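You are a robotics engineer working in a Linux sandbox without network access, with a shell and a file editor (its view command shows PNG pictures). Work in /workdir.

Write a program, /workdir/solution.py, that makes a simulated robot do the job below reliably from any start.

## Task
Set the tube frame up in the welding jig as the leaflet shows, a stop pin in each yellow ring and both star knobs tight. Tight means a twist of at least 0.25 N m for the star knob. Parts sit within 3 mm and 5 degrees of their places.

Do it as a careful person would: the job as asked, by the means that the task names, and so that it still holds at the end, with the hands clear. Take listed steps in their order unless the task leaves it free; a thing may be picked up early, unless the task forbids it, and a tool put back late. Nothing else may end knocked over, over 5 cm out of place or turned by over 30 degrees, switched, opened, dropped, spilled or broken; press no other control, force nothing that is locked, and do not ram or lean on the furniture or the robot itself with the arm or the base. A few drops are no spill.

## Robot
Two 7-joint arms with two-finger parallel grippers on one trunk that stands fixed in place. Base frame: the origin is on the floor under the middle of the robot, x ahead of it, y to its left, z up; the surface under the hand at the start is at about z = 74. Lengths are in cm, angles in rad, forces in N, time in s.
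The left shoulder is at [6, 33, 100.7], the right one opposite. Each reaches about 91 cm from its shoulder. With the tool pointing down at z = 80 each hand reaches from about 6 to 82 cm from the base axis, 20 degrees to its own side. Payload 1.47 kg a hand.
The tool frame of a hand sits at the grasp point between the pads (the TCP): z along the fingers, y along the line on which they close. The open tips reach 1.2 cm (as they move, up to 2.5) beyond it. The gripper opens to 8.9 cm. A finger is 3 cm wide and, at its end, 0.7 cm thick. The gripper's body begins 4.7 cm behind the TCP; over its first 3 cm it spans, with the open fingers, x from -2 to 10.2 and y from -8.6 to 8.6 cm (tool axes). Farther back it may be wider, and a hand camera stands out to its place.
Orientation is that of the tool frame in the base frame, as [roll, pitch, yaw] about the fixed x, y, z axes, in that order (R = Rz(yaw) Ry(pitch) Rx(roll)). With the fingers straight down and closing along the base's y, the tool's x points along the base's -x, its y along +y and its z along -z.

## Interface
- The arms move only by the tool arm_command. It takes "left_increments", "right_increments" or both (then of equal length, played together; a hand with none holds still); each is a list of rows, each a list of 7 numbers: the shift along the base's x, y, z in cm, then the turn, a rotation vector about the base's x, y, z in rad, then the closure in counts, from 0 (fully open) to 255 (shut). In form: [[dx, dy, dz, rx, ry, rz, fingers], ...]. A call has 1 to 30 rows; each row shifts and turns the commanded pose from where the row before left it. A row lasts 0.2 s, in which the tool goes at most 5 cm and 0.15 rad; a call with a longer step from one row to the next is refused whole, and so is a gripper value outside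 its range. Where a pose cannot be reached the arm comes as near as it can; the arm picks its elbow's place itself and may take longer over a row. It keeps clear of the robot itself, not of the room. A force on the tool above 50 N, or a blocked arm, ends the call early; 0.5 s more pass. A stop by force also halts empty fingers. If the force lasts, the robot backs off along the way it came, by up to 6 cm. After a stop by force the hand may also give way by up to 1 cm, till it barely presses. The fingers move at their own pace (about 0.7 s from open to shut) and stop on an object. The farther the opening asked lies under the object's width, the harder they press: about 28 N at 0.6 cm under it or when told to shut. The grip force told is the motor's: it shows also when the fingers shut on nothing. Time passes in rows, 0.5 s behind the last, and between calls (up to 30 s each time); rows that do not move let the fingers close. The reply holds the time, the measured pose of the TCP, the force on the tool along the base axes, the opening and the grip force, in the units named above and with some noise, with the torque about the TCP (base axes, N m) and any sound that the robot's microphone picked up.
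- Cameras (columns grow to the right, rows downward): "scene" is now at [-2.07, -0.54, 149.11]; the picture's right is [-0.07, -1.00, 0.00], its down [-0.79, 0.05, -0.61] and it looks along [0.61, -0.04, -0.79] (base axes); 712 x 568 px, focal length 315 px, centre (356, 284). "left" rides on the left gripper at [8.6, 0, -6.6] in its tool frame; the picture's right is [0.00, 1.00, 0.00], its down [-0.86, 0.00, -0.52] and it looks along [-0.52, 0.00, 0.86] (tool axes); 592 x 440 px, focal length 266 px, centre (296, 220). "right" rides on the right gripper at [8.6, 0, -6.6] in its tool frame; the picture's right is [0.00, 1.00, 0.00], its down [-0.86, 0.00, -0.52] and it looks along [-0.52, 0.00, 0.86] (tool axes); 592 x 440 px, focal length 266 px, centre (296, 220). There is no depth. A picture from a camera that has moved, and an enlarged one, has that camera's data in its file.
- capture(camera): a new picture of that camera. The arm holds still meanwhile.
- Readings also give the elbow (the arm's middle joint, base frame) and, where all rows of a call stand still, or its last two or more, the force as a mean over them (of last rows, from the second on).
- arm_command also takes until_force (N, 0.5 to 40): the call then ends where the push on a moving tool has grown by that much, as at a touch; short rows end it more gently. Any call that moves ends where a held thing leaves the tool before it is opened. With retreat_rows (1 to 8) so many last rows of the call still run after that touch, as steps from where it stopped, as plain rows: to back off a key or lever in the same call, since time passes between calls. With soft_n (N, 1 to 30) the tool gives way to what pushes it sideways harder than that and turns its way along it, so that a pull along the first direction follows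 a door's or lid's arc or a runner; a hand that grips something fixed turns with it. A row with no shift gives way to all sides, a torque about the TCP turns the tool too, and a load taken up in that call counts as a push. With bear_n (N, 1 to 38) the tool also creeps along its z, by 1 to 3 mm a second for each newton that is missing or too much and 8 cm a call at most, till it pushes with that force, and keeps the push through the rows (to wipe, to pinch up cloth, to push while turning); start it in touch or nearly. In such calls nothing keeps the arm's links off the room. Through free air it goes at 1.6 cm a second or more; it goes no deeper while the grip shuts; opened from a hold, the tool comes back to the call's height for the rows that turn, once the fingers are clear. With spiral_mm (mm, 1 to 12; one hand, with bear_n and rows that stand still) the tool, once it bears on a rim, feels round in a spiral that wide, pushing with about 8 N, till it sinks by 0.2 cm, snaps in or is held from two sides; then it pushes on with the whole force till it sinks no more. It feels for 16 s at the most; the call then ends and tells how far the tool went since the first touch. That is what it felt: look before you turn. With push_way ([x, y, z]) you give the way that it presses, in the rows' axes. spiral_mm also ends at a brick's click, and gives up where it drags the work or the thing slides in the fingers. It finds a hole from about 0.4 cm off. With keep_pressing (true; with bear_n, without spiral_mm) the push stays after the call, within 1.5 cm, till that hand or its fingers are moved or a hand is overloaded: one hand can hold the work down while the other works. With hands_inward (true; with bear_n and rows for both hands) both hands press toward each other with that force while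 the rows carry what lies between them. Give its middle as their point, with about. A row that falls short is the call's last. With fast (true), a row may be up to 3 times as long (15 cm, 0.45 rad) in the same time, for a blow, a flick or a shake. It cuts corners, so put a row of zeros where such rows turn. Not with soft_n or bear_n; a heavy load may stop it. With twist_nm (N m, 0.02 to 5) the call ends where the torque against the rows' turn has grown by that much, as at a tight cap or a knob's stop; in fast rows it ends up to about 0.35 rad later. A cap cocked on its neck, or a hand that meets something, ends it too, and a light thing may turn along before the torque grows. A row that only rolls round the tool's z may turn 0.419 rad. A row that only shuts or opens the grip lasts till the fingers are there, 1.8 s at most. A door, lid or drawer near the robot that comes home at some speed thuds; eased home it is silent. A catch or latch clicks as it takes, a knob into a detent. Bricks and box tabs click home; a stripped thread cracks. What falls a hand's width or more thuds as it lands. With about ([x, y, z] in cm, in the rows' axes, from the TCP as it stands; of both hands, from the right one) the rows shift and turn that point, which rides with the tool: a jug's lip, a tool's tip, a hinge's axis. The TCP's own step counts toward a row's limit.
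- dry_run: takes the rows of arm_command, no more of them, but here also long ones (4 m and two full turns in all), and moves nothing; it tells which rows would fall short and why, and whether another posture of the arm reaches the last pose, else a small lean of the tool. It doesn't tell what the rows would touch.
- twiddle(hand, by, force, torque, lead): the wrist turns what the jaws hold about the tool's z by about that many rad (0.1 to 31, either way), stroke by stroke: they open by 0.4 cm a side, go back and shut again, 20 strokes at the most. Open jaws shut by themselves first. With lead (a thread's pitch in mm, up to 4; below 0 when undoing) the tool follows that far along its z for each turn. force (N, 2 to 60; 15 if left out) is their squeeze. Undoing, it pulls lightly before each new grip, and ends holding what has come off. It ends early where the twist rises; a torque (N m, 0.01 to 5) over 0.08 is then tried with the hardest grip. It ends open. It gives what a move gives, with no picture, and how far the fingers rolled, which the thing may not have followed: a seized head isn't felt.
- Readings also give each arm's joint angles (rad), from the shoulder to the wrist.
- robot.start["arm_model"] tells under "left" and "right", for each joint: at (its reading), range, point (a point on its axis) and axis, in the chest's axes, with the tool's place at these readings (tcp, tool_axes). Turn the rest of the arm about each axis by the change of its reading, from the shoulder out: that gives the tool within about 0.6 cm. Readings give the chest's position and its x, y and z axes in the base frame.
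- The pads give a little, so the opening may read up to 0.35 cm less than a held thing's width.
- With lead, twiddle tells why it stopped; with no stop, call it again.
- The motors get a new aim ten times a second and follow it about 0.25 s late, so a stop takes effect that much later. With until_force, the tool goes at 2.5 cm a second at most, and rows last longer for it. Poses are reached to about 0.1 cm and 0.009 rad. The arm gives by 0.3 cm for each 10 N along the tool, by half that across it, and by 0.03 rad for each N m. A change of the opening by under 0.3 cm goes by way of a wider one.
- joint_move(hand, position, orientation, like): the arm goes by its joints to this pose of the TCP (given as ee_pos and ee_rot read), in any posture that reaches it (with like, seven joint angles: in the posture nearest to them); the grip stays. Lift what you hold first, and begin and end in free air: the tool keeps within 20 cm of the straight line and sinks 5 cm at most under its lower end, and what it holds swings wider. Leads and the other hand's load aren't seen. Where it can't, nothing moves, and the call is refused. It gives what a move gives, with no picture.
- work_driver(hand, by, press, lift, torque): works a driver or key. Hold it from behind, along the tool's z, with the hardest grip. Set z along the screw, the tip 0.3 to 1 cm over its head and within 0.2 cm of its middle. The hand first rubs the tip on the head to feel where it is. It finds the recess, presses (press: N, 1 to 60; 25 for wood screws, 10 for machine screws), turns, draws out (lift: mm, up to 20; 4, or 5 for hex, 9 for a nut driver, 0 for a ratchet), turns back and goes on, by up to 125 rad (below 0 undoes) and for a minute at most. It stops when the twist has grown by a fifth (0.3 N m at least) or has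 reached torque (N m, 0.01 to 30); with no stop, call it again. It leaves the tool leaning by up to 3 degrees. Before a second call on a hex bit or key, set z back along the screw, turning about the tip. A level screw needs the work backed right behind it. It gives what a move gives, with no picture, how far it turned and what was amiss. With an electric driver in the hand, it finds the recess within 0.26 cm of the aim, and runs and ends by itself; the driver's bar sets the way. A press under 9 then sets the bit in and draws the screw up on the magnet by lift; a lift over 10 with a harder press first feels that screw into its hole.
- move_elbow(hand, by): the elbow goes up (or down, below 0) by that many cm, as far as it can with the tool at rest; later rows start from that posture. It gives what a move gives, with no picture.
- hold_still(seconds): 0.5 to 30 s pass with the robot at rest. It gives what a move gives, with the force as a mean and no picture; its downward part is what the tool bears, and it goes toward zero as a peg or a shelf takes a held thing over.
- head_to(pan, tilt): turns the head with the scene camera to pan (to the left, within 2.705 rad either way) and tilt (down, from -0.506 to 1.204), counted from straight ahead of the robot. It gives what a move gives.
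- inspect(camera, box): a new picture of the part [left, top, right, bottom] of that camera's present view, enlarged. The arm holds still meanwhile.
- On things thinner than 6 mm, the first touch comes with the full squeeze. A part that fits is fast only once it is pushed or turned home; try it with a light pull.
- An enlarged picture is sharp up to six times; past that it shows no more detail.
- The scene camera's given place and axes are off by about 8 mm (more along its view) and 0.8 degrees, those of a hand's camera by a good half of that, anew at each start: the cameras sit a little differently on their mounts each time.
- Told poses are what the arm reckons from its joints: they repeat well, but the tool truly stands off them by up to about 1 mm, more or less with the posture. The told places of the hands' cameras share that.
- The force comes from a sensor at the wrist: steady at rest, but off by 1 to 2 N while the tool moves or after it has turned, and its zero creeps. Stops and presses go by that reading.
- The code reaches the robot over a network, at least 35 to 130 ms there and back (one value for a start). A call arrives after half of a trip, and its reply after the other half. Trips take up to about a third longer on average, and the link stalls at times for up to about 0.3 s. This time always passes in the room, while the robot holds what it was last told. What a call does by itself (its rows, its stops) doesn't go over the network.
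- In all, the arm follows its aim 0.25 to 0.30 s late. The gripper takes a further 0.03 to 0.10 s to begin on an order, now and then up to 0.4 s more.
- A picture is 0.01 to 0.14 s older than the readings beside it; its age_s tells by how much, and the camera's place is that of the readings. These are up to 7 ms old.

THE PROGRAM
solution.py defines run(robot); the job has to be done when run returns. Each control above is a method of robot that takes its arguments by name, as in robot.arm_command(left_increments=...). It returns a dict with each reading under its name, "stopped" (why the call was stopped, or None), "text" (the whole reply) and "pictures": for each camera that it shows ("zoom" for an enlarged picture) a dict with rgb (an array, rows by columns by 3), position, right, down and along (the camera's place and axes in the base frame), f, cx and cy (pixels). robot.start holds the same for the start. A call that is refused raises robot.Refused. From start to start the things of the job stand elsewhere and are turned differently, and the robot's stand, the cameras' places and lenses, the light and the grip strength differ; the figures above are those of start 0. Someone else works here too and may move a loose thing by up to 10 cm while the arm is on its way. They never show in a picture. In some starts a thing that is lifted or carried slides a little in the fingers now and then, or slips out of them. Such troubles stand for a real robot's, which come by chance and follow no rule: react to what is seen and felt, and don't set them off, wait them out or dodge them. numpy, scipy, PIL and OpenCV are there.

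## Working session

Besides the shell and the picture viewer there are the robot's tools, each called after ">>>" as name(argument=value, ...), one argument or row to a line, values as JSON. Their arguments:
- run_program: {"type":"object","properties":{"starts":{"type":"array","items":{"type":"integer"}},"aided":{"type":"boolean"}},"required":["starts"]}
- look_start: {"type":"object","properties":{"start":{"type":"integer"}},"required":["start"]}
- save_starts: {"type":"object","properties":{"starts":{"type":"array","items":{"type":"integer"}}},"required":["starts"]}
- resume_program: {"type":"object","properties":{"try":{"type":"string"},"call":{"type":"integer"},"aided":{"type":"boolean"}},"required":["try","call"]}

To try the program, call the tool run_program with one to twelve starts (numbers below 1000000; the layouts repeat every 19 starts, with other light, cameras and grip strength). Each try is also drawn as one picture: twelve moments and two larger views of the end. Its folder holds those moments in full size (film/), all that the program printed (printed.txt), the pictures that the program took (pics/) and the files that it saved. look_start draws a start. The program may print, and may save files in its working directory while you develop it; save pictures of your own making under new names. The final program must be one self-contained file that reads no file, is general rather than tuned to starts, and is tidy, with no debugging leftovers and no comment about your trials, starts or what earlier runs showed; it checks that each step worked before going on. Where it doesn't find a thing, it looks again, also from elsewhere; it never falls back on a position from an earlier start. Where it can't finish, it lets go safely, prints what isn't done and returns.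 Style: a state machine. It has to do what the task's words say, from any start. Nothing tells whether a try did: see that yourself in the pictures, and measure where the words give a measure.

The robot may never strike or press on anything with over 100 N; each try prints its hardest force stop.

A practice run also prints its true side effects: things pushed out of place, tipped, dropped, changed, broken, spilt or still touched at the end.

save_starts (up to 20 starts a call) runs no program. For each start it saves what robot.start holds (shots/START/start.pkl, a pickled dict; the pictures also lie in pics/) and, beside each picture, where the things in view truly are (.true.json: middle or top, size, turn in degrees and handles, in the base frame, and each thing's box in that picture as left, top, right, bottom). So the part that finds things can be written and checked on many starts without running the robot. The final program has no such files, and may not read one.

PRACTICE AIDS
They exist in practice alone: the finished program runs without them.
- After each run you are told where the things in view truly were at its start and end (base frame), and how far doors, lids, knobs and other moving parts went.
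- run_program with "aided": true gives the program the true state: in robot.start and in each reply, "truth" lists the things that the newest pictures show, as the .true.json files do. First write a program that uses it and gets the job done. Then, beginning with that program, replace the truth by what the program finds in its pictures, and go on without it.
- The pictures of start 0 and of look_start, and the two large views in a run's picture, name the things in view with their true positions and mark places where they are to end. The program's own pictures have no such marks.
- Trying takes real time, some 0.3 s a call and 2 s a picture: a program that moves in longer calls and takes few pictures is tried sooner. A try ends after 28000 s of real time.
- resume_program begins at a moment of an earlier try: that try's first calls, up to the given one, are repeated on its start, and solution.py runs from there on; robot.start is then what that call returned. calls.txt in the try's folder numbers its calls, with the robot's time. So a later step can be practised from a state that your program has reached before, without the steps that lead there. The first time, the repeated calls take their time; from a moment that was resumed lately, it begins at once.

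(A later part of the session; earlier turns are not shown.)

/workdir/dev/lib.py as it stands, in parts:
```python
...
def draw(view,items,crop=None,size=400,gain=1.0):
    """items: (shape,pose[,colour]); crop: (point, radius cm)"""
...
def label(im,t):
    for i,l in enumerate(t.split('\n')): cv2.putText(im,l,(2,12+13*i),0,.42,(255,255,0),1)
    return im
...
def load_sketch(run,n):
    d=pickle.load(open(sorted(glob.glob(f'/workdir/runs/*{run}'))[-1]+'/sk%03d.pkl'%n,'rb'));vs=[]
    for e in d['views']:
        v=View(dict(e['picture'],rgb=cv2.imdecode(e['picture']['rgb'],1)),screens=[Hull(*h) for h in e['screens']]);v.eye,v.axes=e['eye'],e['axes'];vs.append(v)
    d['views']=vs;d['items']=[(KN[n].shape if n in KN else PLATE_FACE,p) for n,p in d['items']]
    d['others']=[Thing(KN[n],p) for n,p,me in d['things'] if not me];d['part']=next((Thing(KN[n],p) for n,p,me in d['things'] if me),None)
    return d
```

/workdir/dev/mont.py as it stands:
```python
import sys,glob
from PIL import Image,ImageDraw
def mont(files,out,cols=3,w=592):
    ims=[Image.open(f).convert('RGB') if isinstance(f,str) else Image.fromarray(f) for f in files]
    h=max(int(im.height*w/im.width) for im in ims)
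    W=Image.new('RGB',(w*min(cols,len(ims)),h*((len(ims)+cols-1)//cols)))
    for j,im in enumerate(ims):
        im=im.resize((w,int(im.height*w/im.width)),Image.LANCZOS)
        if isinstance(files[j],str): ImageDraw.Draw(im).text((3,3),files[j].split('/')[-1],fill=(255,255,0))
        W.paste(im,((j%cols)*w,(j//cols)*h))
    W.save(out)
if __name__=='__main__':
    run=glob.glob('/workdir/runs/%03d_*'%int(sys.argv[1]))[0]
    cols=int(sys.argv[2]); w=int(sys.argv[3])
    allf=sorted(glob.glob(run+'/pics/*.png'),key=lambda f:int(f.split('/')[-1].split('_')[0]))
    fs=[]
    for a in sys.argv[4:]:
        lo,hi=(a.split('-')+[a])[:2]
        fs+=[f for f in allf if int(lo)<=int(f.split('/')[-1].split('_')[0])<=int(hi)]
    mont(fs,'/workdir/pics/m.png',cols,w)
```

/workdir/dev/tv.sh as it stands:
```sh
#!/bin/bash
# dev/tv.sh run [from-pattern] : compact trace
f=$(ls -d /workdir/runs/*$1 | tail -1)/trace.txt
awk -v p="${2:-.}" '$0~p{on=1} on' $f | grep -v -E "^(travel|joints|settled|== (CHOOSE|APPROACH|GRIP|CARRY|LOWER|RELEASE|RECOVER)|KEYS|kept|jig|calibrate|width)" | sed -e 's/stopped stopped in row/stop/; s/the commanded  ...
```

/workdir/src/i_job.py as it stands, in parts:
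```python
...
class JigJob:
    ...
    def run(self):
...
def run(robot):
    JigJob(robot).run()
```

```bash
cd /workdir && for s in 1 3 10 12; do echo "-- $s"; W=150 dev/tv.sh 015_start$s | grep -B5 "not where it was" | grep -v -E "^(!!|--|sketch.*around)"; done
```

```text
-- 1
move stop pin left 0.30 True [5.10 52.13 -1.10] [0 0 1.00] to [5.00 17.50 0.70] [0 0 1.00]
examined [0.06 -0.19 0 0 0 0] 0.12 1.00
sketch 2 examine
around [5.10 52.13 -1.10] ([14.42 53.10 -2.07] [-1.00 -0.08 -0.02] 0.47)
-- 3
move stop pin right 1.54 True [14.38 1.10 -1.10] [0 0 1.00] to [-10 -12.50 0.70] [0 0 1.00]
examined [-0.57 -0.04 0 0 0 0] 0.12 1.00
sketch 20 examine
around [14.38 1.10 -1.10] ([16.13 -4.30 -2.13] [-0.29 0.94 0.18] 0.46)
-- 10
move stop pin left 11.61 True [17.45 8.35 -1.47] [0.67 0.02 0.75] to [5.00 17.50 0.70] [0 0 1.00]
examined [0.56 0.06 -0.06 0.74 5.56 -0.78] 0.13 2.00
sketch 38 examine
around [17.45 8.35 -1.47]
move stop pin left 16.21 False [5.21 28.55 0.78] [-0.98 0.01 0.21] to [-20 5.00 -1.10] [0 0 1.00]
examined [-0.51 -0.16 0.01 -2.09 -4.22 -9.57] 0.22 1.10
sketch 41 examine
around [5.21 28.55 0.78] ([17.58 20.32 -2.08] [0.98 0.02 0.21] 0.37)
-- 12
move stop pin left 0.87 True [8.75 41.24 -1.10] [0 0 1.00] to [-10 12.50 0.70] [0 0 1.00]
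examined [-0.01 0.29 0 0 0 0] 0.12 1.00
sketch 23 examine
around [8.75 41.24 -1.10] ([14.46 45.04 -2.15] [-0.84 -0.54 0.02] 0.39)
```

```bash
cd /workdir && cat > dev/t.py <<'E'
from lib import *
ims=[]
def add(run,n,c,r,vi=0):
    d=load_sketch(run,n);v=d['views'][vi]
    ims.append(label(draw(v,d['items'],(c,r),400),f'{run[4:]} {n} {d["name"]}'))
add('015_start10',37,(4,28.9,.9),6);add('015_start10',37,(17.4,8.3,-1.5),6);add('015_start10',40,(4,28.9,.9),6)
add('015_start10',41,(4,28.9,.9),5);add('015_start10',41,(4,28.9,.9),5,1);add('015_start10',42,(4,28.9,.9),6)
add('015_start12',24,(14.46,45,-2),6);add('015_start3',21,(16.1,-4.3,-2),6)
mont(ims,'pics/m.png',4,400)
E
python3 dev/t.py
```

```text
(no output)
```

View /workdir/pics/m.png

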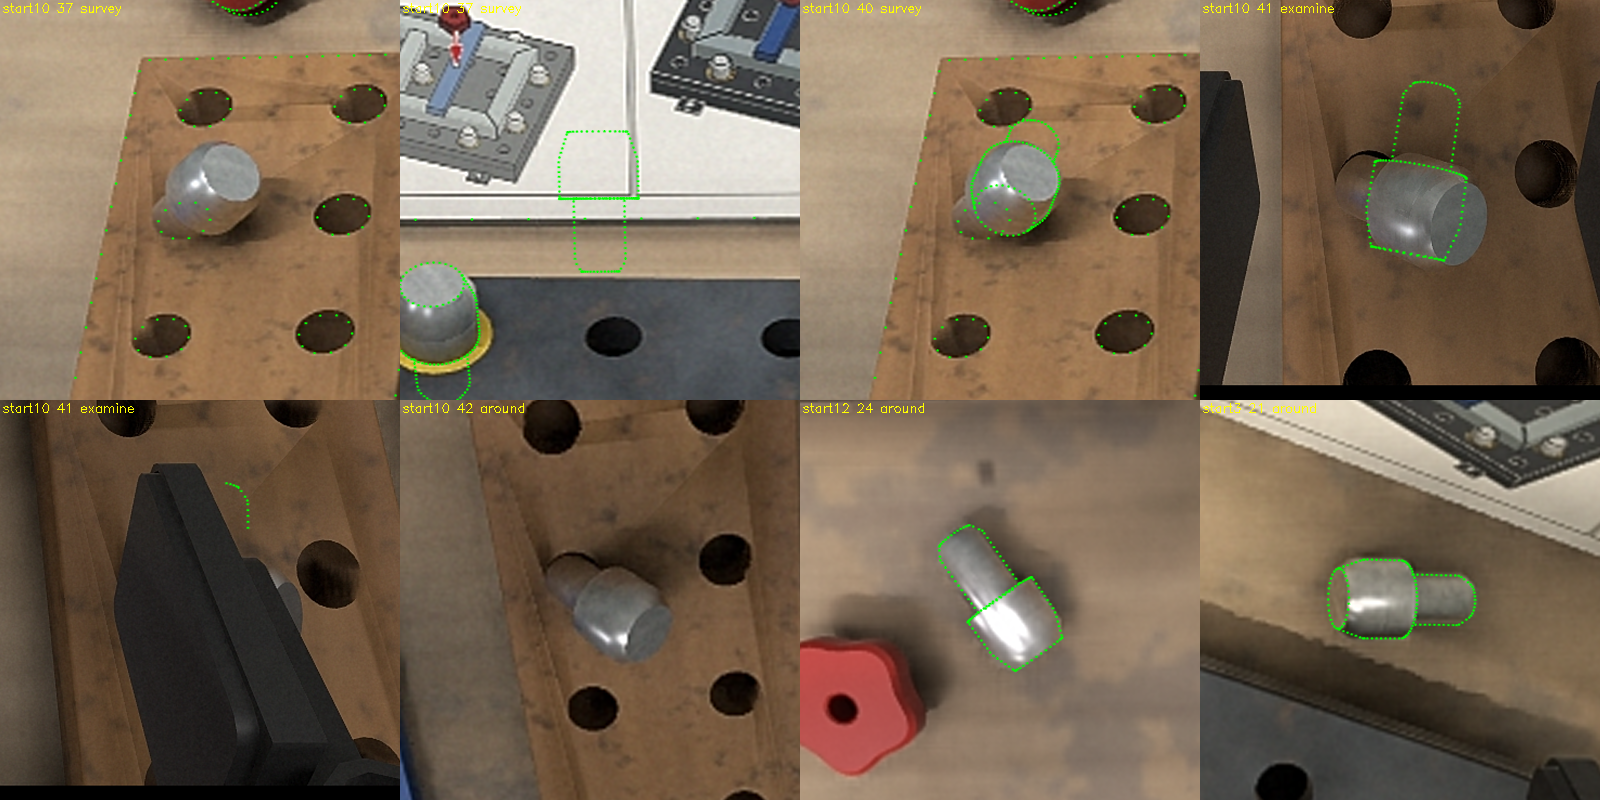

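```bash
cd /workdir && wc -l src/*.py && cat src/a_base.py src/b_shapes.py
```

```text
  201 src/a_base.py
  126 src/b_shapes.py
  220 src/c_view.py
   67 src/d_fit.py
  212 src/e_find.py
  139 src/f_hand.py
  186 src/g_plan.py
  217 src/h_arm.py
  483 src/i_job.py
 1851 total
"""Set the tube frame up in the welding jig.

A state machine surveys the bench, then fetches and fits the parts in the
leaflet's order: stop pins, long tubes, short tubes, cross tube, clamp bars and
star knobs.  Everything is located by matching the outlines of its known shape
to the edges in the pictures.  Lengths are in cm and poses are 4 x 4 matrices.
"""

import itertools
from dataclasses import dataclass, field, replace
from enum import Enum, auto
from functools import cached_property, lru_cache

import cv2
import numpy as np
from scipy.optimize import least_squares, linear_sum_assignment
from scipy.spatial import ConvexHull
from scipy.spatial.transform import Rotation

# --------------------------------------------------------------------------
# Geometry
# --------------------------------------------------------------------------

X, Y, Z = np.eye(3)


def unit(v):
    v = np.asarray(v, float)
    return v / np.maximum(np.linalg.norm(v, axis=-1, keepdims=True), 1e-9)


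def wrap(angle, period=2 * np.pi):
    return (angle + period / 2) % period - period / 2


def heading(v):
    return np.arctan2(v[..., 1], v[..., 0])


def turn(rotvec):
    return cv2.Rodrigues(np.asarray(rotvec, float))[0]


def turn_between(a, b):
    """The shortest rotation that takes the unit vector a to b."""
    axis = np.cross(a, b)
    return turn(unit(axis) * np.arctan2(np.linalg.norm(axis), a @ b))


def rotvec_of(matrix):
    return Rotation.from_matrix(matrix).as_rotvec()


def pose_at(position, rotation=np.eye(3)):
    pose = np.eye(4)
    pose[:3, :3], pose[:3, 3] = rotation, position
    return pose


def inverse(pose):
    back = pose[:3, :3].T
    return pose_at(-back @ pose[:3, 3], back)


def carry(pose, points):
    return np.asarray(points) @ pose[:3, :3].T + pose[:3, 3]


def shifted(pose, shift):
    return pose_at(pose[:3, 3] + shift, pose[:3, :3])


def nudged(pose, twist):
    """The pose shifted by twist[:3] and turned about its origin by twist[3:]."""
    return pose_at(pose[:3, 3] + twist[:3], turn(twist[3:]) @ pose[:3, :3])


def apart(a, b):
    return float(np.linalg.norm(a[:3, 3] - b[:3, 3]))


def angle_between(a, b):
    return float(np.linalg.norm(rotvec_of(b[:3, :3] @ a[:3, :3].T)))


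def twist_between(a, b):
    return np.r_[b[:3, 3] - a[:3, 3], rotvec_of(b[:3, :3] @ a[:3, :3].T)]


def tool_axes(yaw, tilt=0.0):
    """Fingers down, camera toward yaw; tilt swings the tips the same way."""
    return turn(Z * yaw) @ turn(-Y * tilt) @ np.diag([1.0, -1.0, -1.0])


def freedoms(shifts=(), turns=()):
    """Twists along which a fit may move a pose, each as long as its range."""
    none = np.zeros(3)
    return np.array([np.r_[s, none] for s in shifts] + [np.r_[none, t] for t in turns])


def ring_of(radius, z, count=32, centre=(0.0, 0.0)):
    angles = np.arange(count) * 2 * np.pi / count
    return np.c_[centre[0] + radius * np.cos(angles), centre[1] + radius * np.sin(angles), np.full(count, z)]


def lathe(profile, count=32, centre=(0.0, 0.0)):
    return np.array([ring_of(radius, z, count, centre) for z, radius in profile])


def block(xs, ys, zs):
    corners = [(xs[0], ys[0]), (xs[1], ys[0]), (xs[1], ys[1]), (xs[0], ys[1])]
    return np.array([[(x, y, z) for x, y in corners] for z in zs], float)


class Hull:
    """A convex solid, as the planes that bound it."""

    def __init__(self, planes, corners):
        self.planes, self.corners = planes, corners
        self.low, self.high = corners.min(0), corners.max(0)

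    @classmethod
    def around(cls, points):
        points = np.reshape(points, (-1, 3))
        hull = ConvexHull(points)
        return cls(np.unique(hull.equations.round(4), axis=0), points[hull.vertices])

    def at(self, pose):
        return Hull(self.planes @ inverse(pose), carry(pose, self.corners))

    def distance(self, points):
        return (points @ self.planes[:, :3].T + self.planes[:, 3]).max(-1)

    def hides(self, eye, points, grow=-0.03):
        start = self.planes[:, :3] @ eye + self.planes[:, 3] - grow
        rate = (points - eye) @ self.planes[:, :3].T
        cross = -start / np.where(abs(rate) < 1e-9, 1e-9, rate)
        enter = np.where(rate < 0, cross, 0).max(-1)
        leave = np.where(rate >= 0, cross, 1).min(-1)
        return enter < leave


class Shape:
    """A solid made of lofts (stacks of closed sections), with its edges sampled.

    marks are (closed curve, outward normal) pairs for holes and paint.
    """

    def __init__(self, lofts, step, marks=(), coarse=None):
        self.pieces = [Hull.around(loft) for loft in lofts]
        self.hulls = [Hull.around(loft) for loft in coarse] if coarse else self.pieces
        edges = [(*edge, i) for i, loft in enumerate(lofts) for edge in self.edges(loft)]
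        for curve, normal in marks:
            edges += [(a, b, normal, normal, True, -1) for a, b in zip(curve, np.roll(curve, -1, 0))]
        rows = []
        for a, b, first, second, sharp, piece in edges:
            length = np.linalg.norm(b - a)
            count = int(np.clip(round(length / step), 1, 24))
            for along in (np.arange(count) + 0.5) / count:
                weight = min(length / count, 2 * step)
                rows.append((a + (b - a) * along, (b - a) / length, first, second, sharp, piece, weight))
        (self.points, self.tangents, self.first, self.second,
         self.sharp, self.piece, self.weights) = map(np.array, zip(*rows))
        self.radius = np.linalg.norm(self.points, axis=1).max()

    @staticmethod
    def edges(loft):
        ahead = np.roll(loft, -1, 1)
        sides = unit(np.cross(ahead[1:] - loft[:-1], loft[1:] - ahead[:-1]))
        caps = [unit(np.cross(loft[k], ahead[k]).sum(0)) * sign for k, sign in ((0, -1), (-1, 1))]
        count = loft.shape[1]
        faces = np.concatenate([[[caps[0]] * count], sides, [[caps[1]] * count]])
        for k, j in itertools.product(range(len(loft)), range(count)):
            below, above = faces[k, j], faces[k + 1, j]
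            yield loft[k, j], ahead[k, j], below, above, below @ above < 0.6
            if k + 1 < len(loft):
                before, after = sides[k, j - 1], sides[k, j]
                yield loft[k, j], loft[k + 1, j], before, after, before @ after < 0.6

    def outline(self, pose, eye):
        """Points, directions and weights of the edges that show from eye."""
        eye = carry(inverse(pose), eye)
        sight = eye - self.points
        first = np.einsum("ij,ij->i", sight, self.first) > 0
        second = np.einsum("ij,ij->i", sight, self.second) > 0
        chosen = np.flatnonzero((first != second) | (self.sharp & first))
        if len(self.pieces) > 1:
            for i, piece in enumerate(self.pieces):
                chosen = chosen[(self.piece[chosen] == i) | ~piece.hides(eye, self.points[chosen])]
        tangents = self.tangents[chosen]
        shortening = np.sqrt(1.001 - np.einsum("ij,ij->i", tangents, unit(sight[chosen])) ** 2)
        return carry(pose, self.points[chosen]), tangents @ pose[:3, :3].T, self.weights[chosen] * shortening

    def solids(self, pose):
        return [hull.at(pose) for hull in self.hulls]

    def drop(self, rotation):
        """How far the lowest point lies under the origin."""
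        return -min((piece.corners @ rotation[2]).min() for piece in self.pieces)



# --------------------------------------------------------------------------
# The things of the job.  Places are in the frame of the jig plate: origin in
# the middle of its top, x across it away from the robot, y along it.
# --------------------------------------------------------------------------

TABLE = -3.25
TABLE_X, TABLE_Y = (-40.0, 41.5), (-62.5, 62.5)
RING_RADIUS = 1.57
STUD_HEIGHT = 5.6
RACK_HEIGHT = 2.9
TUBE = 2.5
BAR = 1.2
RINGS = np.array([(10, -12.5, 0), (10, 12.5, 0), (5, -17.5, 0), (5, 17.5, 0), (0, -2.5, 0),
                  (0, 2.5, 0), (-5, -17.5, 0), (-5, 17.5, 0), (-10, -12.5, 0), (-10, 12.5, 0)])
STUDS = [(0, -7.5), (0, 7.5)]
HOLES = [(x, y) for x in range(-10, 11, 5) for y in np.arange(-17.5, 18, 5) if (x, y) not in STUDS]
RACK_HOLES = [(4.8 * i, y) for i in range(-2, 3) for y in (-2.4, 2.4)]
SEAT = -0.1  # the plate's face, under the raised rings


def tube_shape(length, mitre):
    """A square tube along x; a mitred one has its long side toward -y."""
    def loft(half, corner, steps):
        section = np.array([(sy * (half - corner) + corner * np.cos(angle), sz * (half - corner) + corner * np.sin(angle))
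                            for quarter, (sy, sz) in enumerate(((1, 1), (-1, 1), (-1, -1), (1, -1)))
                            for angle in (quarter + np.linspace(0, 1, steps)) * np.pi / 2])
        reach = length / 2 - mitre * (section[:, 0] + TUBE / 2)
        return np.array([np.c_[-reach, section], np.c_[reach, section]])
    mouths = zip(loft(TUBE / 2 - 0.2, 0, 1), unit([(-1, mitre, 0), (1, mitre, 0)]))
    return Shape([loft(TUBE / 2, 0.33, 3)], 0.2, mouths, coarse=[loft(TUBE / 2, 0, 1)])


def knob_shape():
    """Five lobes, the first toward x, over a round hub; the origin is in the head."""
    def star(z, inset, count=60):
        angles = np.arange(count) * 2 * np.pi / count
        return ring_of(2.03 + 0.17 * np.cos(5 * angles) - inset, z, count)
    head = np.array([star(-0.6, 0.15), star(-0.45, 0), star(0.45, 0), star(0.6, 0.15)])
    hub = [(-1.75, 1.0), (-0.6, 1.0)]
    return Shape([head, lathe(hub)], 0.2, [(ring_of(0.52, 0.6, 16), Z), (ring_of(0.52, -1.75, 16), -Z)],
                 coarse=[np.array([star(-0.6, 0, 20), star(0.6, 0, 20)]), lathe(hub, 8)])


def pin_shape():
    head = [(0.0, 1.18), (1.15, 1.18), (1.95, 0.9)]
    shank = [(-2.15, 0.57), (-1.85, 0.76), (0.0, 0.76)]
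    return Shape([lathe(head), lathe(shank)], 0.15, coarse=[lathe(head, 12), lathe([(-2.15, 0.78), (0, 0.78)], 8)])


def bar_shape():
    return Shape([block((-9.17, 9.17), (-1.22, 1.22), (-BAR / 2, BAR / 2))], 0.2,
                 [(ring_of(0.46, side * BAR / 2, 16), side * Z) for side in (1, -1)])


def easel(half):
    return np.r_[block((0, 19), (-half, half), [0]), block((16.2, 19), (-half, half), [25])]


@dataclass(frozen=True, eq=False)
class Kind:
    """How a thing looks and lies, and for a part also where it goes."""

    name: str
    shape: Shape
    colour: tuple      # lowest and highest tones, counted from the bench top's
    spine: np.ndarray  # that colour shows at these points, raised by rise
    rise: float
    rests: list        # how it may lie: rotation, and the yaw after which that repeats
    symmetries: tuple = (np.eye(3),)
    places: tuple = ()


def spine_along(axis, reach, middle=(0, 0, 0)):
    return middle + np.linspace(-reach, reach, 9)[:, None] * axis


def places(height, *spots):
    return tuple(pose_at((x, y, height), turn(Z * np.pi / 2 * quarters)) for x, y, quarters in spots)


def spins(axis, count):
    return tuple(turn(axis * 2 * np.pi * k / count) for k in range(count))


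def products(first, second):
    return tuple(a @ b for a in first for b in second)


FLAT, ON_SIDE, ROUND, HALF = np.eye(3), turn(X * np.pi / 2), 2 * np.pi, np.pi
STEEL = ((-0.55, -0.32, 0.14), (1.0, -0.165, 0.34))
MITRED = [(FLAT, ROUND), (ON_SIDE, ROUND), (ON_SIDE.T, ROUND)]

PIN = Kind("stop pin", pin_shape(), ((-0.42, -0.22, 0.04), (1.0, -0.02, 0.3)), np.array([(0, 0, 0.95)]), 1.0,
           [(FLAT, 0), (turn(Y * np.pi), 0)] + [(turn(Y * np.radians(lean)), ROUND) for lean in (90, 78, 55, 30)],
           spins(Z, 24), places(SEAT, *RINGS))
LONG = Kind("long tube", tube_shape(32.35, 1), STEEL, spine_along(X, 13), TUBE / 2, MITRED,
            spins(Y, 2), places(SEAT + TUBE / 2, (7.5, 0, 1), (-7.5, 0, -1)))
SHORT = Kind("short tube", tube_shape(17.35, 1), STEEL, spine_along(X, 6), TUBE / 2, MITRED,
             spins(Y, 2), places(SEAT + TUBE / 2, (0, 15, 2), (0, -15, 0)))
CROSS = Kind("cross tube", tube_shape(12.35, 0), STEEL, spine_along(X, 5), TUBE / 2, [(FLAT, HALF)],
             products(spins(X, 4), spins(Z, 2)), places(SEAT + TUBE / 2, (0, 0, 0)))
CLAMP = Kind("clamp bar", bar_shape(), ((-1.2, -1.0, 0.4), (0.6, -0.2, 1.2)), spine_along(X, 8, 0.8 * Y), BAR / 2,
             [(FLAT, HALF), (ON_SIDE, HALF)], products(spins(X, 2), spins(Z, 2)),
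             places(SEAT + TUBE + BAR / 2, *((*stud, 0) for stud in STUDS)))
KNOB = Kind("star knob", knob_shape(), ((-1.5, 0.45, -0.3), (0.6, 3.0, 0.6)), ring_of(1.2, 0, 5), 0.4,
            [(FLAT, ROUND / 5), (turn(Y * np.pi), ROUND / 5), (turn(Y * 0.95) @ turn(Z * np.pi), ROUND)],
            spins(Z, 5), places(SEAT + TUBE + BAR + 1.75, *((*stud, 0) for stud in STUDS)))
ORDER = (PIN, LONG, SHORT, CROSS, CLAMP, KNOB)

RACK = Kind("pin rack", Shape([block((-11.9, 11.9), (-4.7, 4.7), (-RACK_HEIGHT, 0))], 0.5,
                              [(ring_of(0.82, 0, 10, hole), Z) for hole in RACK_HOLES]),
            ((-0.6, 0.09, -0.35), (0.2, 0.3, -0.08)), spine_along(X, 10), 0.0, [(FLAT, HALF)])
LEAFLET = Kind("leaflet", Shape([easel(20.7)], 1.0, coarse=[easel(21.2)]),
               ((0.1, -0.16, 0.03), (1.2, -0.03, 0.3)), spine_along(Y, 19, (0.75, 0, 1.15)), 0.0, [(FLAT, HALF / 3)])

PLATE_FACE = Shape([], 0.3, [(ring_of(RING_RADIUS, 0, 24, ring), Z) for ring in RINGS]
                   + [(ring_of(0.82, SEAT, 12, hole), Z) for hole in HOLES if [*hole, 0] not in RINGS.tolist()])
JIG = ([block((-12.5, 12.5), (-20, 20), (TABLE, SEAT))]
       + [lathe([(SEAT, 0.42), (STUD_HEIGHT, 0.42)], 8, stud) for stud in STUDS]
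       + [block((-14.9, 14.9), (y - 1.4, y + 1.4), (TABLE, TABLE + 0.4)) for y in (-15, 15)])
BENDER = [block((19.8, 38.8), (39.6, 58.5), (TABLE, TABLE + 1.3)), lathe([(TABLE, 4.6), (6.8, 4.6)], 12, (29.4, 49.1)),
          *(lathe([(TABLE, 1.4), (7.7, 1.4)], 8, post) for post in ((22.6, 47.1), (27.4, 55.9)))]
ANVIL = [block((20.7, 39.1), (-57.4, -43.2), (TABLE, 10.8))]
WALLS = [block((TABLE_X[1] + 2, 70), (-90, 90), (TABLE, 120)), block((-60, 70), (-90, TABLE_Y[0] - 6), (TABLE, 120))]
BOLTED_DOWN = [Hull.around(loft) for loft in JIG + BENDER + ANVIL + WALLS]
```

```bash
cd /workdir && cat src/c_view.py src/d_fit.py
```

```text
# --------------------------------------------------------------------------
# Pictures
# --------------------------------------------------------------------------


class View:
    """A picture with its camera, whose told place is corrected by mount and carried into frame."""

    def __init__(self, picture, mount=np.zeros(6), frame=np.eye(4), screens=()):
        left, _, right = np.linalg.svd([picture["right"], picture["down"], picture["along"]])
        told = left @ right
        self.picture, self.rgb, self.screens = picture, picture["rgb"], list(screens)
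        self.eye = carry(frame, picture["position"] + mount[:3] @ told)
        self.axes = turn(mount[3:]) @ told @ frame[:3, :3].T
        self.f = picture["f"]
        self.centre = np.array([picture["cx"], picture["cy"]]) - 0.5
        self.size = np.array(self.rgb.shape[1::-1])

    def project(self, points):
        local = (points - self.eye) @ self.axes.T
        return local[..., :2] / np.maximum(local[..., 2:], 0.1) * self.f + self.centre

    def on_level(self, pixels, z):
        flat = (np.asarray(pixels, float) - self.centre) / self.f
        rays = flat @ self.axes[:2] + self.axes[2]
        return self.eye + rays * (z - self.eye[2]) / np.minimum(rays[..., 2:], -1e-3)

    def scale(self, points):
        """Pixels per cm at these points."""
        return self.f / np.maximum((points - self.eye) @ self.axes[2], 1.0)

    def box_around(self, points, margin):
        """The part of the picture, in its proportions, that holds the points with margin cm to spare."""
        pixels, spare = self.project(points), margin * self.scale(points.mean(0))
        low, high = np.clip([pixels.min(0) - spare, pixels.max(0) + spare], 0, self.size)
        half = self.size / 2 * np.clip(max(*((high - low) / self.size), self.scale(points.mean(0)) / 36), 1 / 6, 1)
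        middle = np.clip((low + high) / 2, half, self.size - half)
        return np.r_[middle - half, middle + half]

    def frames(self, points, border=3):
        pixels = self.project(points)
        return ((pixels > border) & (pixels < self.size - 1 - border)).all(-1)

    def shows(self, points, solids=()):
        """Which points are in the picture, behind neither robot nor solids."""
        seen = self.frames(points)
        points = points + 0.4 * unit(self.eye - points)
        low, high = np.vstack([points, self.eye]).min(0), np.vstack([points, self.eye]).max(0)
        for hull in [*self.screens, *solids]:
            if seen.any() and (hull.low < high).all() and (hull.high > low).all():
                seen[seen] = ~hull.hides(self.eye, points[seen], 0.12)
        return seen

    @staticmethod
    def sample(image, pixels):
        grid = pixels.reshape(-1, pixels.shape[-2], 2).astype(np.float32)
        values = cv2.remap(image, grid, None, cv2.INTER_LINEAR, borderMode=cv2.BORDER_REPLICATE)
        return values.reshape(pixels.shape[:-1] + image.shape[2:])

    @cached_property
    def tones(self):
        """Log brightness, redness and blueness of every pixel."""
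        red, green, blue = cv2.split(np.log(cv2.GaussianBlur(self.rgb.astype(np.float32), (0, 0), 0.8) + 12))
        return cv2.merge([(red + green + blue) / 3, red - green, blue - green])

    @property
    def yellow(self):
        _, redness, blueness = cv2.split(self.tones)
        return (blueness + 1.5 * np.maximum(redness - 0.15, 0) < -0.62) & (abs(redness - 0.1) < 0.3)

    @cached_property
    def contrast(self):
        """Brightness and two colour differences without their slow changes, in units of the grain."""
        red, green, blue = cv2.split(self.rgb.astype(np.float32))
        image = cv2.merge([(red + green + blue) / 3, red - blue, red + blue - 2 * green])
        image = cv2.GaussianBlur(image, (0, 0), 1.0) - 0.8 * cv2.GaussianBlur(image, (0, 0), 4.0)
        grain = np.median(abs(image[2:] - image[:-2])[::3, ::3], axis=(0, 1)) / 2
        return image / np.maximum(grain, 0.1).astype(np.float32)

    @cached_property
    def edge_maps(self):
        """Strength (0 to 255) of the edges at and beside each pixel, for each direction of the normal."""
        dx, dy = (cv2.Sobel(self.contrast, cv2.CV_32F, *order, scale=0.125) for order in ((1, 0), (0, 1)))
        xx, xy, yy = (np.einsum("ijk,ijk->ij", a, b) for a, b in ((dx, dx), (dx, dy), (dy, dy)))
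        maps = []
        for cos, sin, _ in ring_of(1.0, 0, 2 * DIRECTIONS)[:DIRECTIONS].astype(np.float32):
            across = np.sqrt(abs(xx * cos * cos + xy * 2 * cos * sin + yy * sin * sin))
            along = 0.75 * np.sqrt(abs(xx + yy - across ** 2))
            across = np.maximum(across - ECHO * cv2.dilate(across, np.ones((9, 9), np.uint8)), 0)
            maps.append(cv2.dilate((255 * edge_strength(across, along)).astype(np.uint8), np.ones((3, 3), np.uint8)))
        return np.array(maps)

    def lookup(self, image, points, *layer):
        column, row = np.moveaxis(np.clip(self.project(points) + 0.5, 0, self.size - 1).astype(int), -1, 0)
        return image[(*layer, row, column)]

    def project_edges(self, points, tangents):
        """Pixels of the points, and unit normals of their edges in the picture."""
        pixels = self.project(points)
        return pixels, unit(self.project(points + 0.01 * tangents) - pixels)[:, ::-1] * (-1, 1)

    def edges_across(self, pixels, normals, reach, keep=6):
        """Offsets (pixels) and strengths (0 to 1) of the best edges on each normal."""
        steps = np.arange(-int(reach) - 2, int(reach) + 3)
        lanes = normals[:, None, None, ::-1] * (1, -1) * np.array([-2.0, 0, 2.0])[:, None, None]
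        strip = self.sample(self.contrast, pixels[:, None, None] + lanes + normals[:, None, None] * steps[:, None])
        across = np.linalg.norm((strip[:, :, 2:] - strip[:, :, :-2]).mean(1), axis=2) / 2
        along = np.linalg.norm(strip[:, 2, 2:-2] - strip[:, 0, 2:-2], axis=2) / 4
        before, here, after = across[:, :-2], across[:, 1:-1], across[:, 2:]
        echo = ECHO * cv2.dilate(here, np.ones((1, 13), np.uint8))
        strength = edge_strength(np.maximum(here - echo, 0), along) * ((here >= before) & (here > after))
        offset = steps[2:-2] + np.clip((after - before) / np.maximum(4 * here - 2 * (before + after), 1e-6), -0.5, 0.5)
        best = np.argsort(-strength, axis=1)[:, :keep]
        return np.take_along_axis(offset, best, 1), np.take_along_axis(strength, best, 1)


ECHO = 0.25
DIRECTIONS = 12


def edge_strength(across, along):
    return across ** 2 / (across ** 2 + 4 * along ** 2 + 9)


def fit_circle(points):
    flat = points[:, :2]
    x, y, k = np.linalg.lstsq(np.c_[2 * flat, np.ones(len(flat))], (flat ** 2).sum(1), rcond=None)[0]
    radius = np.sqrt(max(k + x * x + y * y, 0))
    return np.array([x, y]), radius, np.linalg.norm(flat - (x, y), axis=1).std()


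def ring_pixels(view, z):
    """Where the middles of the whole yellow rings lie in the picture."""
    spokes = ring_of(1.0, 0, 48)
    radii = np.linspace(RING_RADIUS - 0.3, RING_RADIUS + 0.35, 40)
    found = []
    for contour in cv2.findContours(view.yellow.astype(np.uint8), cv2.RETR_EXTERNAL, cv2.CHAIN_APPROX_NONE)[0]:
        if len(contour) < 20:
            continue
        middle, radius, spread = fit_circle(view.on_level(contour[:, 0], z))
        if abs(radius - RING_RADIUS) > 0.35 or spread > 0.08:
            continue
        reach = radii * (radius + 0.03) / RING_RADIUS
        rays = np.r_[middle, z] + spokes[:, None] * reach[:, None]
        if not view.frames(rays, 0).all():
            continue
        red = view.sample(view.rgb[..., 0].astype(np.float32), view.project(rays))
        inner, outer = red[:, :4].mean(1, keepdims=True), red[:, -4:].mean(1, keepdims=True)
        rim = reach[0] + ((red - outer) / np.maximum(inner - outer, 1)).mean(1) * np.ptp(reach)
        middle, _, spread = fit_circle(middle + spokes[:, :2] * rim[:, None])
        if spread < 0.03:
            found.append(view.project(np.r_[middle, z]))
    return np.reshape(found, (-1, 2))


def match_rings(points):
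    """The plate pose that puts its rings on most of these points, or None."""
    best, best_score = None, 4.0
    for (a, b), (i, j) in itertools.product(itertools.combinations(points, 2), itertools.permutations(RINGS, 2)):
        span = np.linalg.norm(j - i)
        yaw = wrap(heading(b - a) - heading(j - i))
        if span > 15 and abs(np.linalg.norm(b - a) / span - 1) < 0.06 and abs(yaw) <= np.pi / 2:
            rotation = turn(Z * yaw)
            pose = pose_at((a + b - rotation @ (i + j)) / 2, rotation)
            misses = np.linalg.norm(carry(pose, RINGS)[:, None] - points, axis=2).min(1)
            score = np.exp(-(misses / 1.5) ** 2).sum()
            if score > best_score:
                best, best_score = pose, score
    return best


def find_plate(views, z):
    """The plate's pose from the rings that these views show on level z, or None."""
    points = []
    for view in views:
        for point in view.on_level(ring_pixels(view, z), z):
            if all(np.linalg.norm(point - other) > 2.5 for other in points):
                points.append(point)
    return match_rings(np.array(points)) if len(points) > 4 else None


def calibrate(pictures, plate, slack):
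    """Fit a camera's mount, and the plate's pose within slack cm, to the rings; None if they don't agree."""
    z = plate[2, 3]
    views = [View(picture) for picture in pictures]
    seeming = find_plate(views, z)
    if seeming is None:
        return None
    sightings = []
    for view in views:
        pixels = ring_pixels(view, z)
        gaps = np.linalg.norm(view.on_level(pixels, z)[:, None] - carry(seeming, RINGS), axis=2)
        close = gaps.min(1) < 2.4
        sightings.append((view.picture, pixels[close], RINGS[gaps.argmin(1)[close]]))

    def moved(x):
        return nudged(plate, np.r_[x[6:9], 0, 0, x[9]])

    def misses(x):
        seen = [(View(p, x[:6]).project(carry(moved(x), rings)) - pixels).ravel() for p, pixels, rings in sightings]
        return np.concatenate(seen + [0.2 * x / [0.8, 0.8, 1.5, 0.012, 0.012, 0.012, slack, slack, slack, slack / 20]])

    result = least_squares(misses, np.zeros(10), loss="soft_l1", f_scale=0.6, x_scale="jac")
    trace("calibrate", len(result.fun) // 2 - 5, result.x, np.sqrt(np.mean(result.fun[:-10] ** 2)), moved(result.x)[:3, 3], np.degrees(heading(moved(result.x)[:3, 0])))
    return (result.x[:6], moved(result.x)) if np.median(abs(result.fun)) < 1.0 else None


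def stitched(tiles):
    """One picture from enlarged parts of the same view."""
    f = np.median([tile["f"] for tile in tiles])
    zooms = [f / tile["f"] for tile in tiles]
    lows = np.array([-zoom * np.array([t["cx"], t["cy"]]) for t, zoom in zip(tiles, zooms)])
    highs = lows + [zoom * np.array(t["rgb"].shape[1::-1]) for t, zoom in zip(tiles, zooms)]
    origin = lows.min(0)
    width, height = (highs.max(0) - origin).astype(int)
    rgb = np.zeros((height, width, 3), np.uint8)
    for tile, zoom, low in zip(tiles, zooms, lows):
        warp = np.c_[zoom * np.eye(2), low - origin + (zoom - 1) / 2]
        cv2.warpAffine(tile["rgb"], warp, (width, height), rgb, cv2.INTER_CUBIC, cv2.BORDER_TRANSPARENT)
    return dict(tiles[0], rgb=rgb, f=f, cx=-origin[0], cy=-origin[1])

# --------------------------------------------------------------------------
# Matching outlines to pictures
# --------------------------------------------------------------------------


@dataclass
class Match:
    pose: np.ndarray
    support: float = 0.0  # share of the visible outline that lies on edges
    seen: float = 0.0     # share of the outline that is visible, summed over views


def edge_evidence(shape, pose, views, moves, solids, span):
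    """Edges near the outline: how they move with the pose, offsets, strengths, widths (cm)."""
    rows, seen = [], 0.0
    for view in views:
        points, tangents, weights = shape.outline(pose, view.eye)
        shown = view.shows(points, solids)
        if shown.sum() < 6:
            continue
        seen += weights[shown].sum() / weights.sum()
        points, tangents, weights = points[shown], tangents[shown], weights[shown]
        pixels, normals = view.project_edges(points, tangents)
        motion = moves[:, None, :3] + np.cross(moves[:, None, 3:], points - pose[:3, 3])
        rates = 100 * ((view.project(points + 0.01 * motion) - pixels) * normals).sum(2).T
        scale = view.scale(points)[:, None]
        reach = min(span * np.linalg.norm(rates, axis=1).max() + 0.15 * scale.max() + 3, 150)
        offsets, strengths = view.edges_across(pixels, normals, reach)
        rows.append((rates / scale, offsets / scale, strengths, np.hypot(EDGE_WIDTH, 0.7 / scale), weights))
    return [np.concatenate(column) for column in zip(*rows)], seen


EDGE_WIDTH = 0.045


def fit(shape, pose, views, moves, solids=(), stiffness=0.02):
    """Move the pose along the twists in moves till its outline lies on edges."""
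    random = np.random.default_rng(0)
    amounts, support, seen = np.zeros(len(moves)), 0.0, 0.0
    for span, count in ((1.0, 400), (0.25, 60), (0.0, 1)):
        evidence, seen = edge_evidence(shape, nudged(pose, amounts @ moves), views, moves, solids, span)
        if not evidence:
            return Match(pose)
        rates, offsets, strengths, width, weights = evidence
        weights = weights / weights.sum()

        def judge(steps, blur):
            misses = offsets - (steps @ rates.T)[..., None]
            agreement = strengths / (1 + misses ** 2 / (3 * (width ** 2 + blur ** 2))) ** 2
            nearest = agreement.argmax(2)[..., None]
            agreement, misses = (np.take_along_axis(a, nearest, 2)[..., 0] for a in (agreement, misses))
            return agreement @ weights - stiffness * ((amounts + steps) ** 2).sum(1), agreement, misses

        blur = 0.15 * span * np.sqrt(weights @ (rates ** 2).sum(1))
        steps = random.uniform(-span, span, (count, len(moves))) * np.linspace(0, 1, count)[:, None] ** 0.3
        steps = steps[np.argsort(-judge(steps, blur)[0])[:16]]
        for _ in range(8):
            _, agreement, misses = judge(steps, blur)
            pull = weights * agreement * 2 / (3 * (width[:, 0] ** 2 + blur ** 2) + misses ** 2)
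            curvature = (rates.T * pull[:, None]) @ rates + stiffness * np.eye(len(moves))
            slope = (pull * misses) @ rates - stiffness * (amounts + steps)
            steps = steps + np.linalg.solve(curvature, slope[..., None])[..., 0]
            blur *= 0.65
        scores, agreement, _ = judge(steps, 0.0)
        amounts, support = amounts + steps[scores.argmax()], agreement[scores.argmax()] @ weights
    return Match(nudged(pose, amounts @ moves), support, seen)
```

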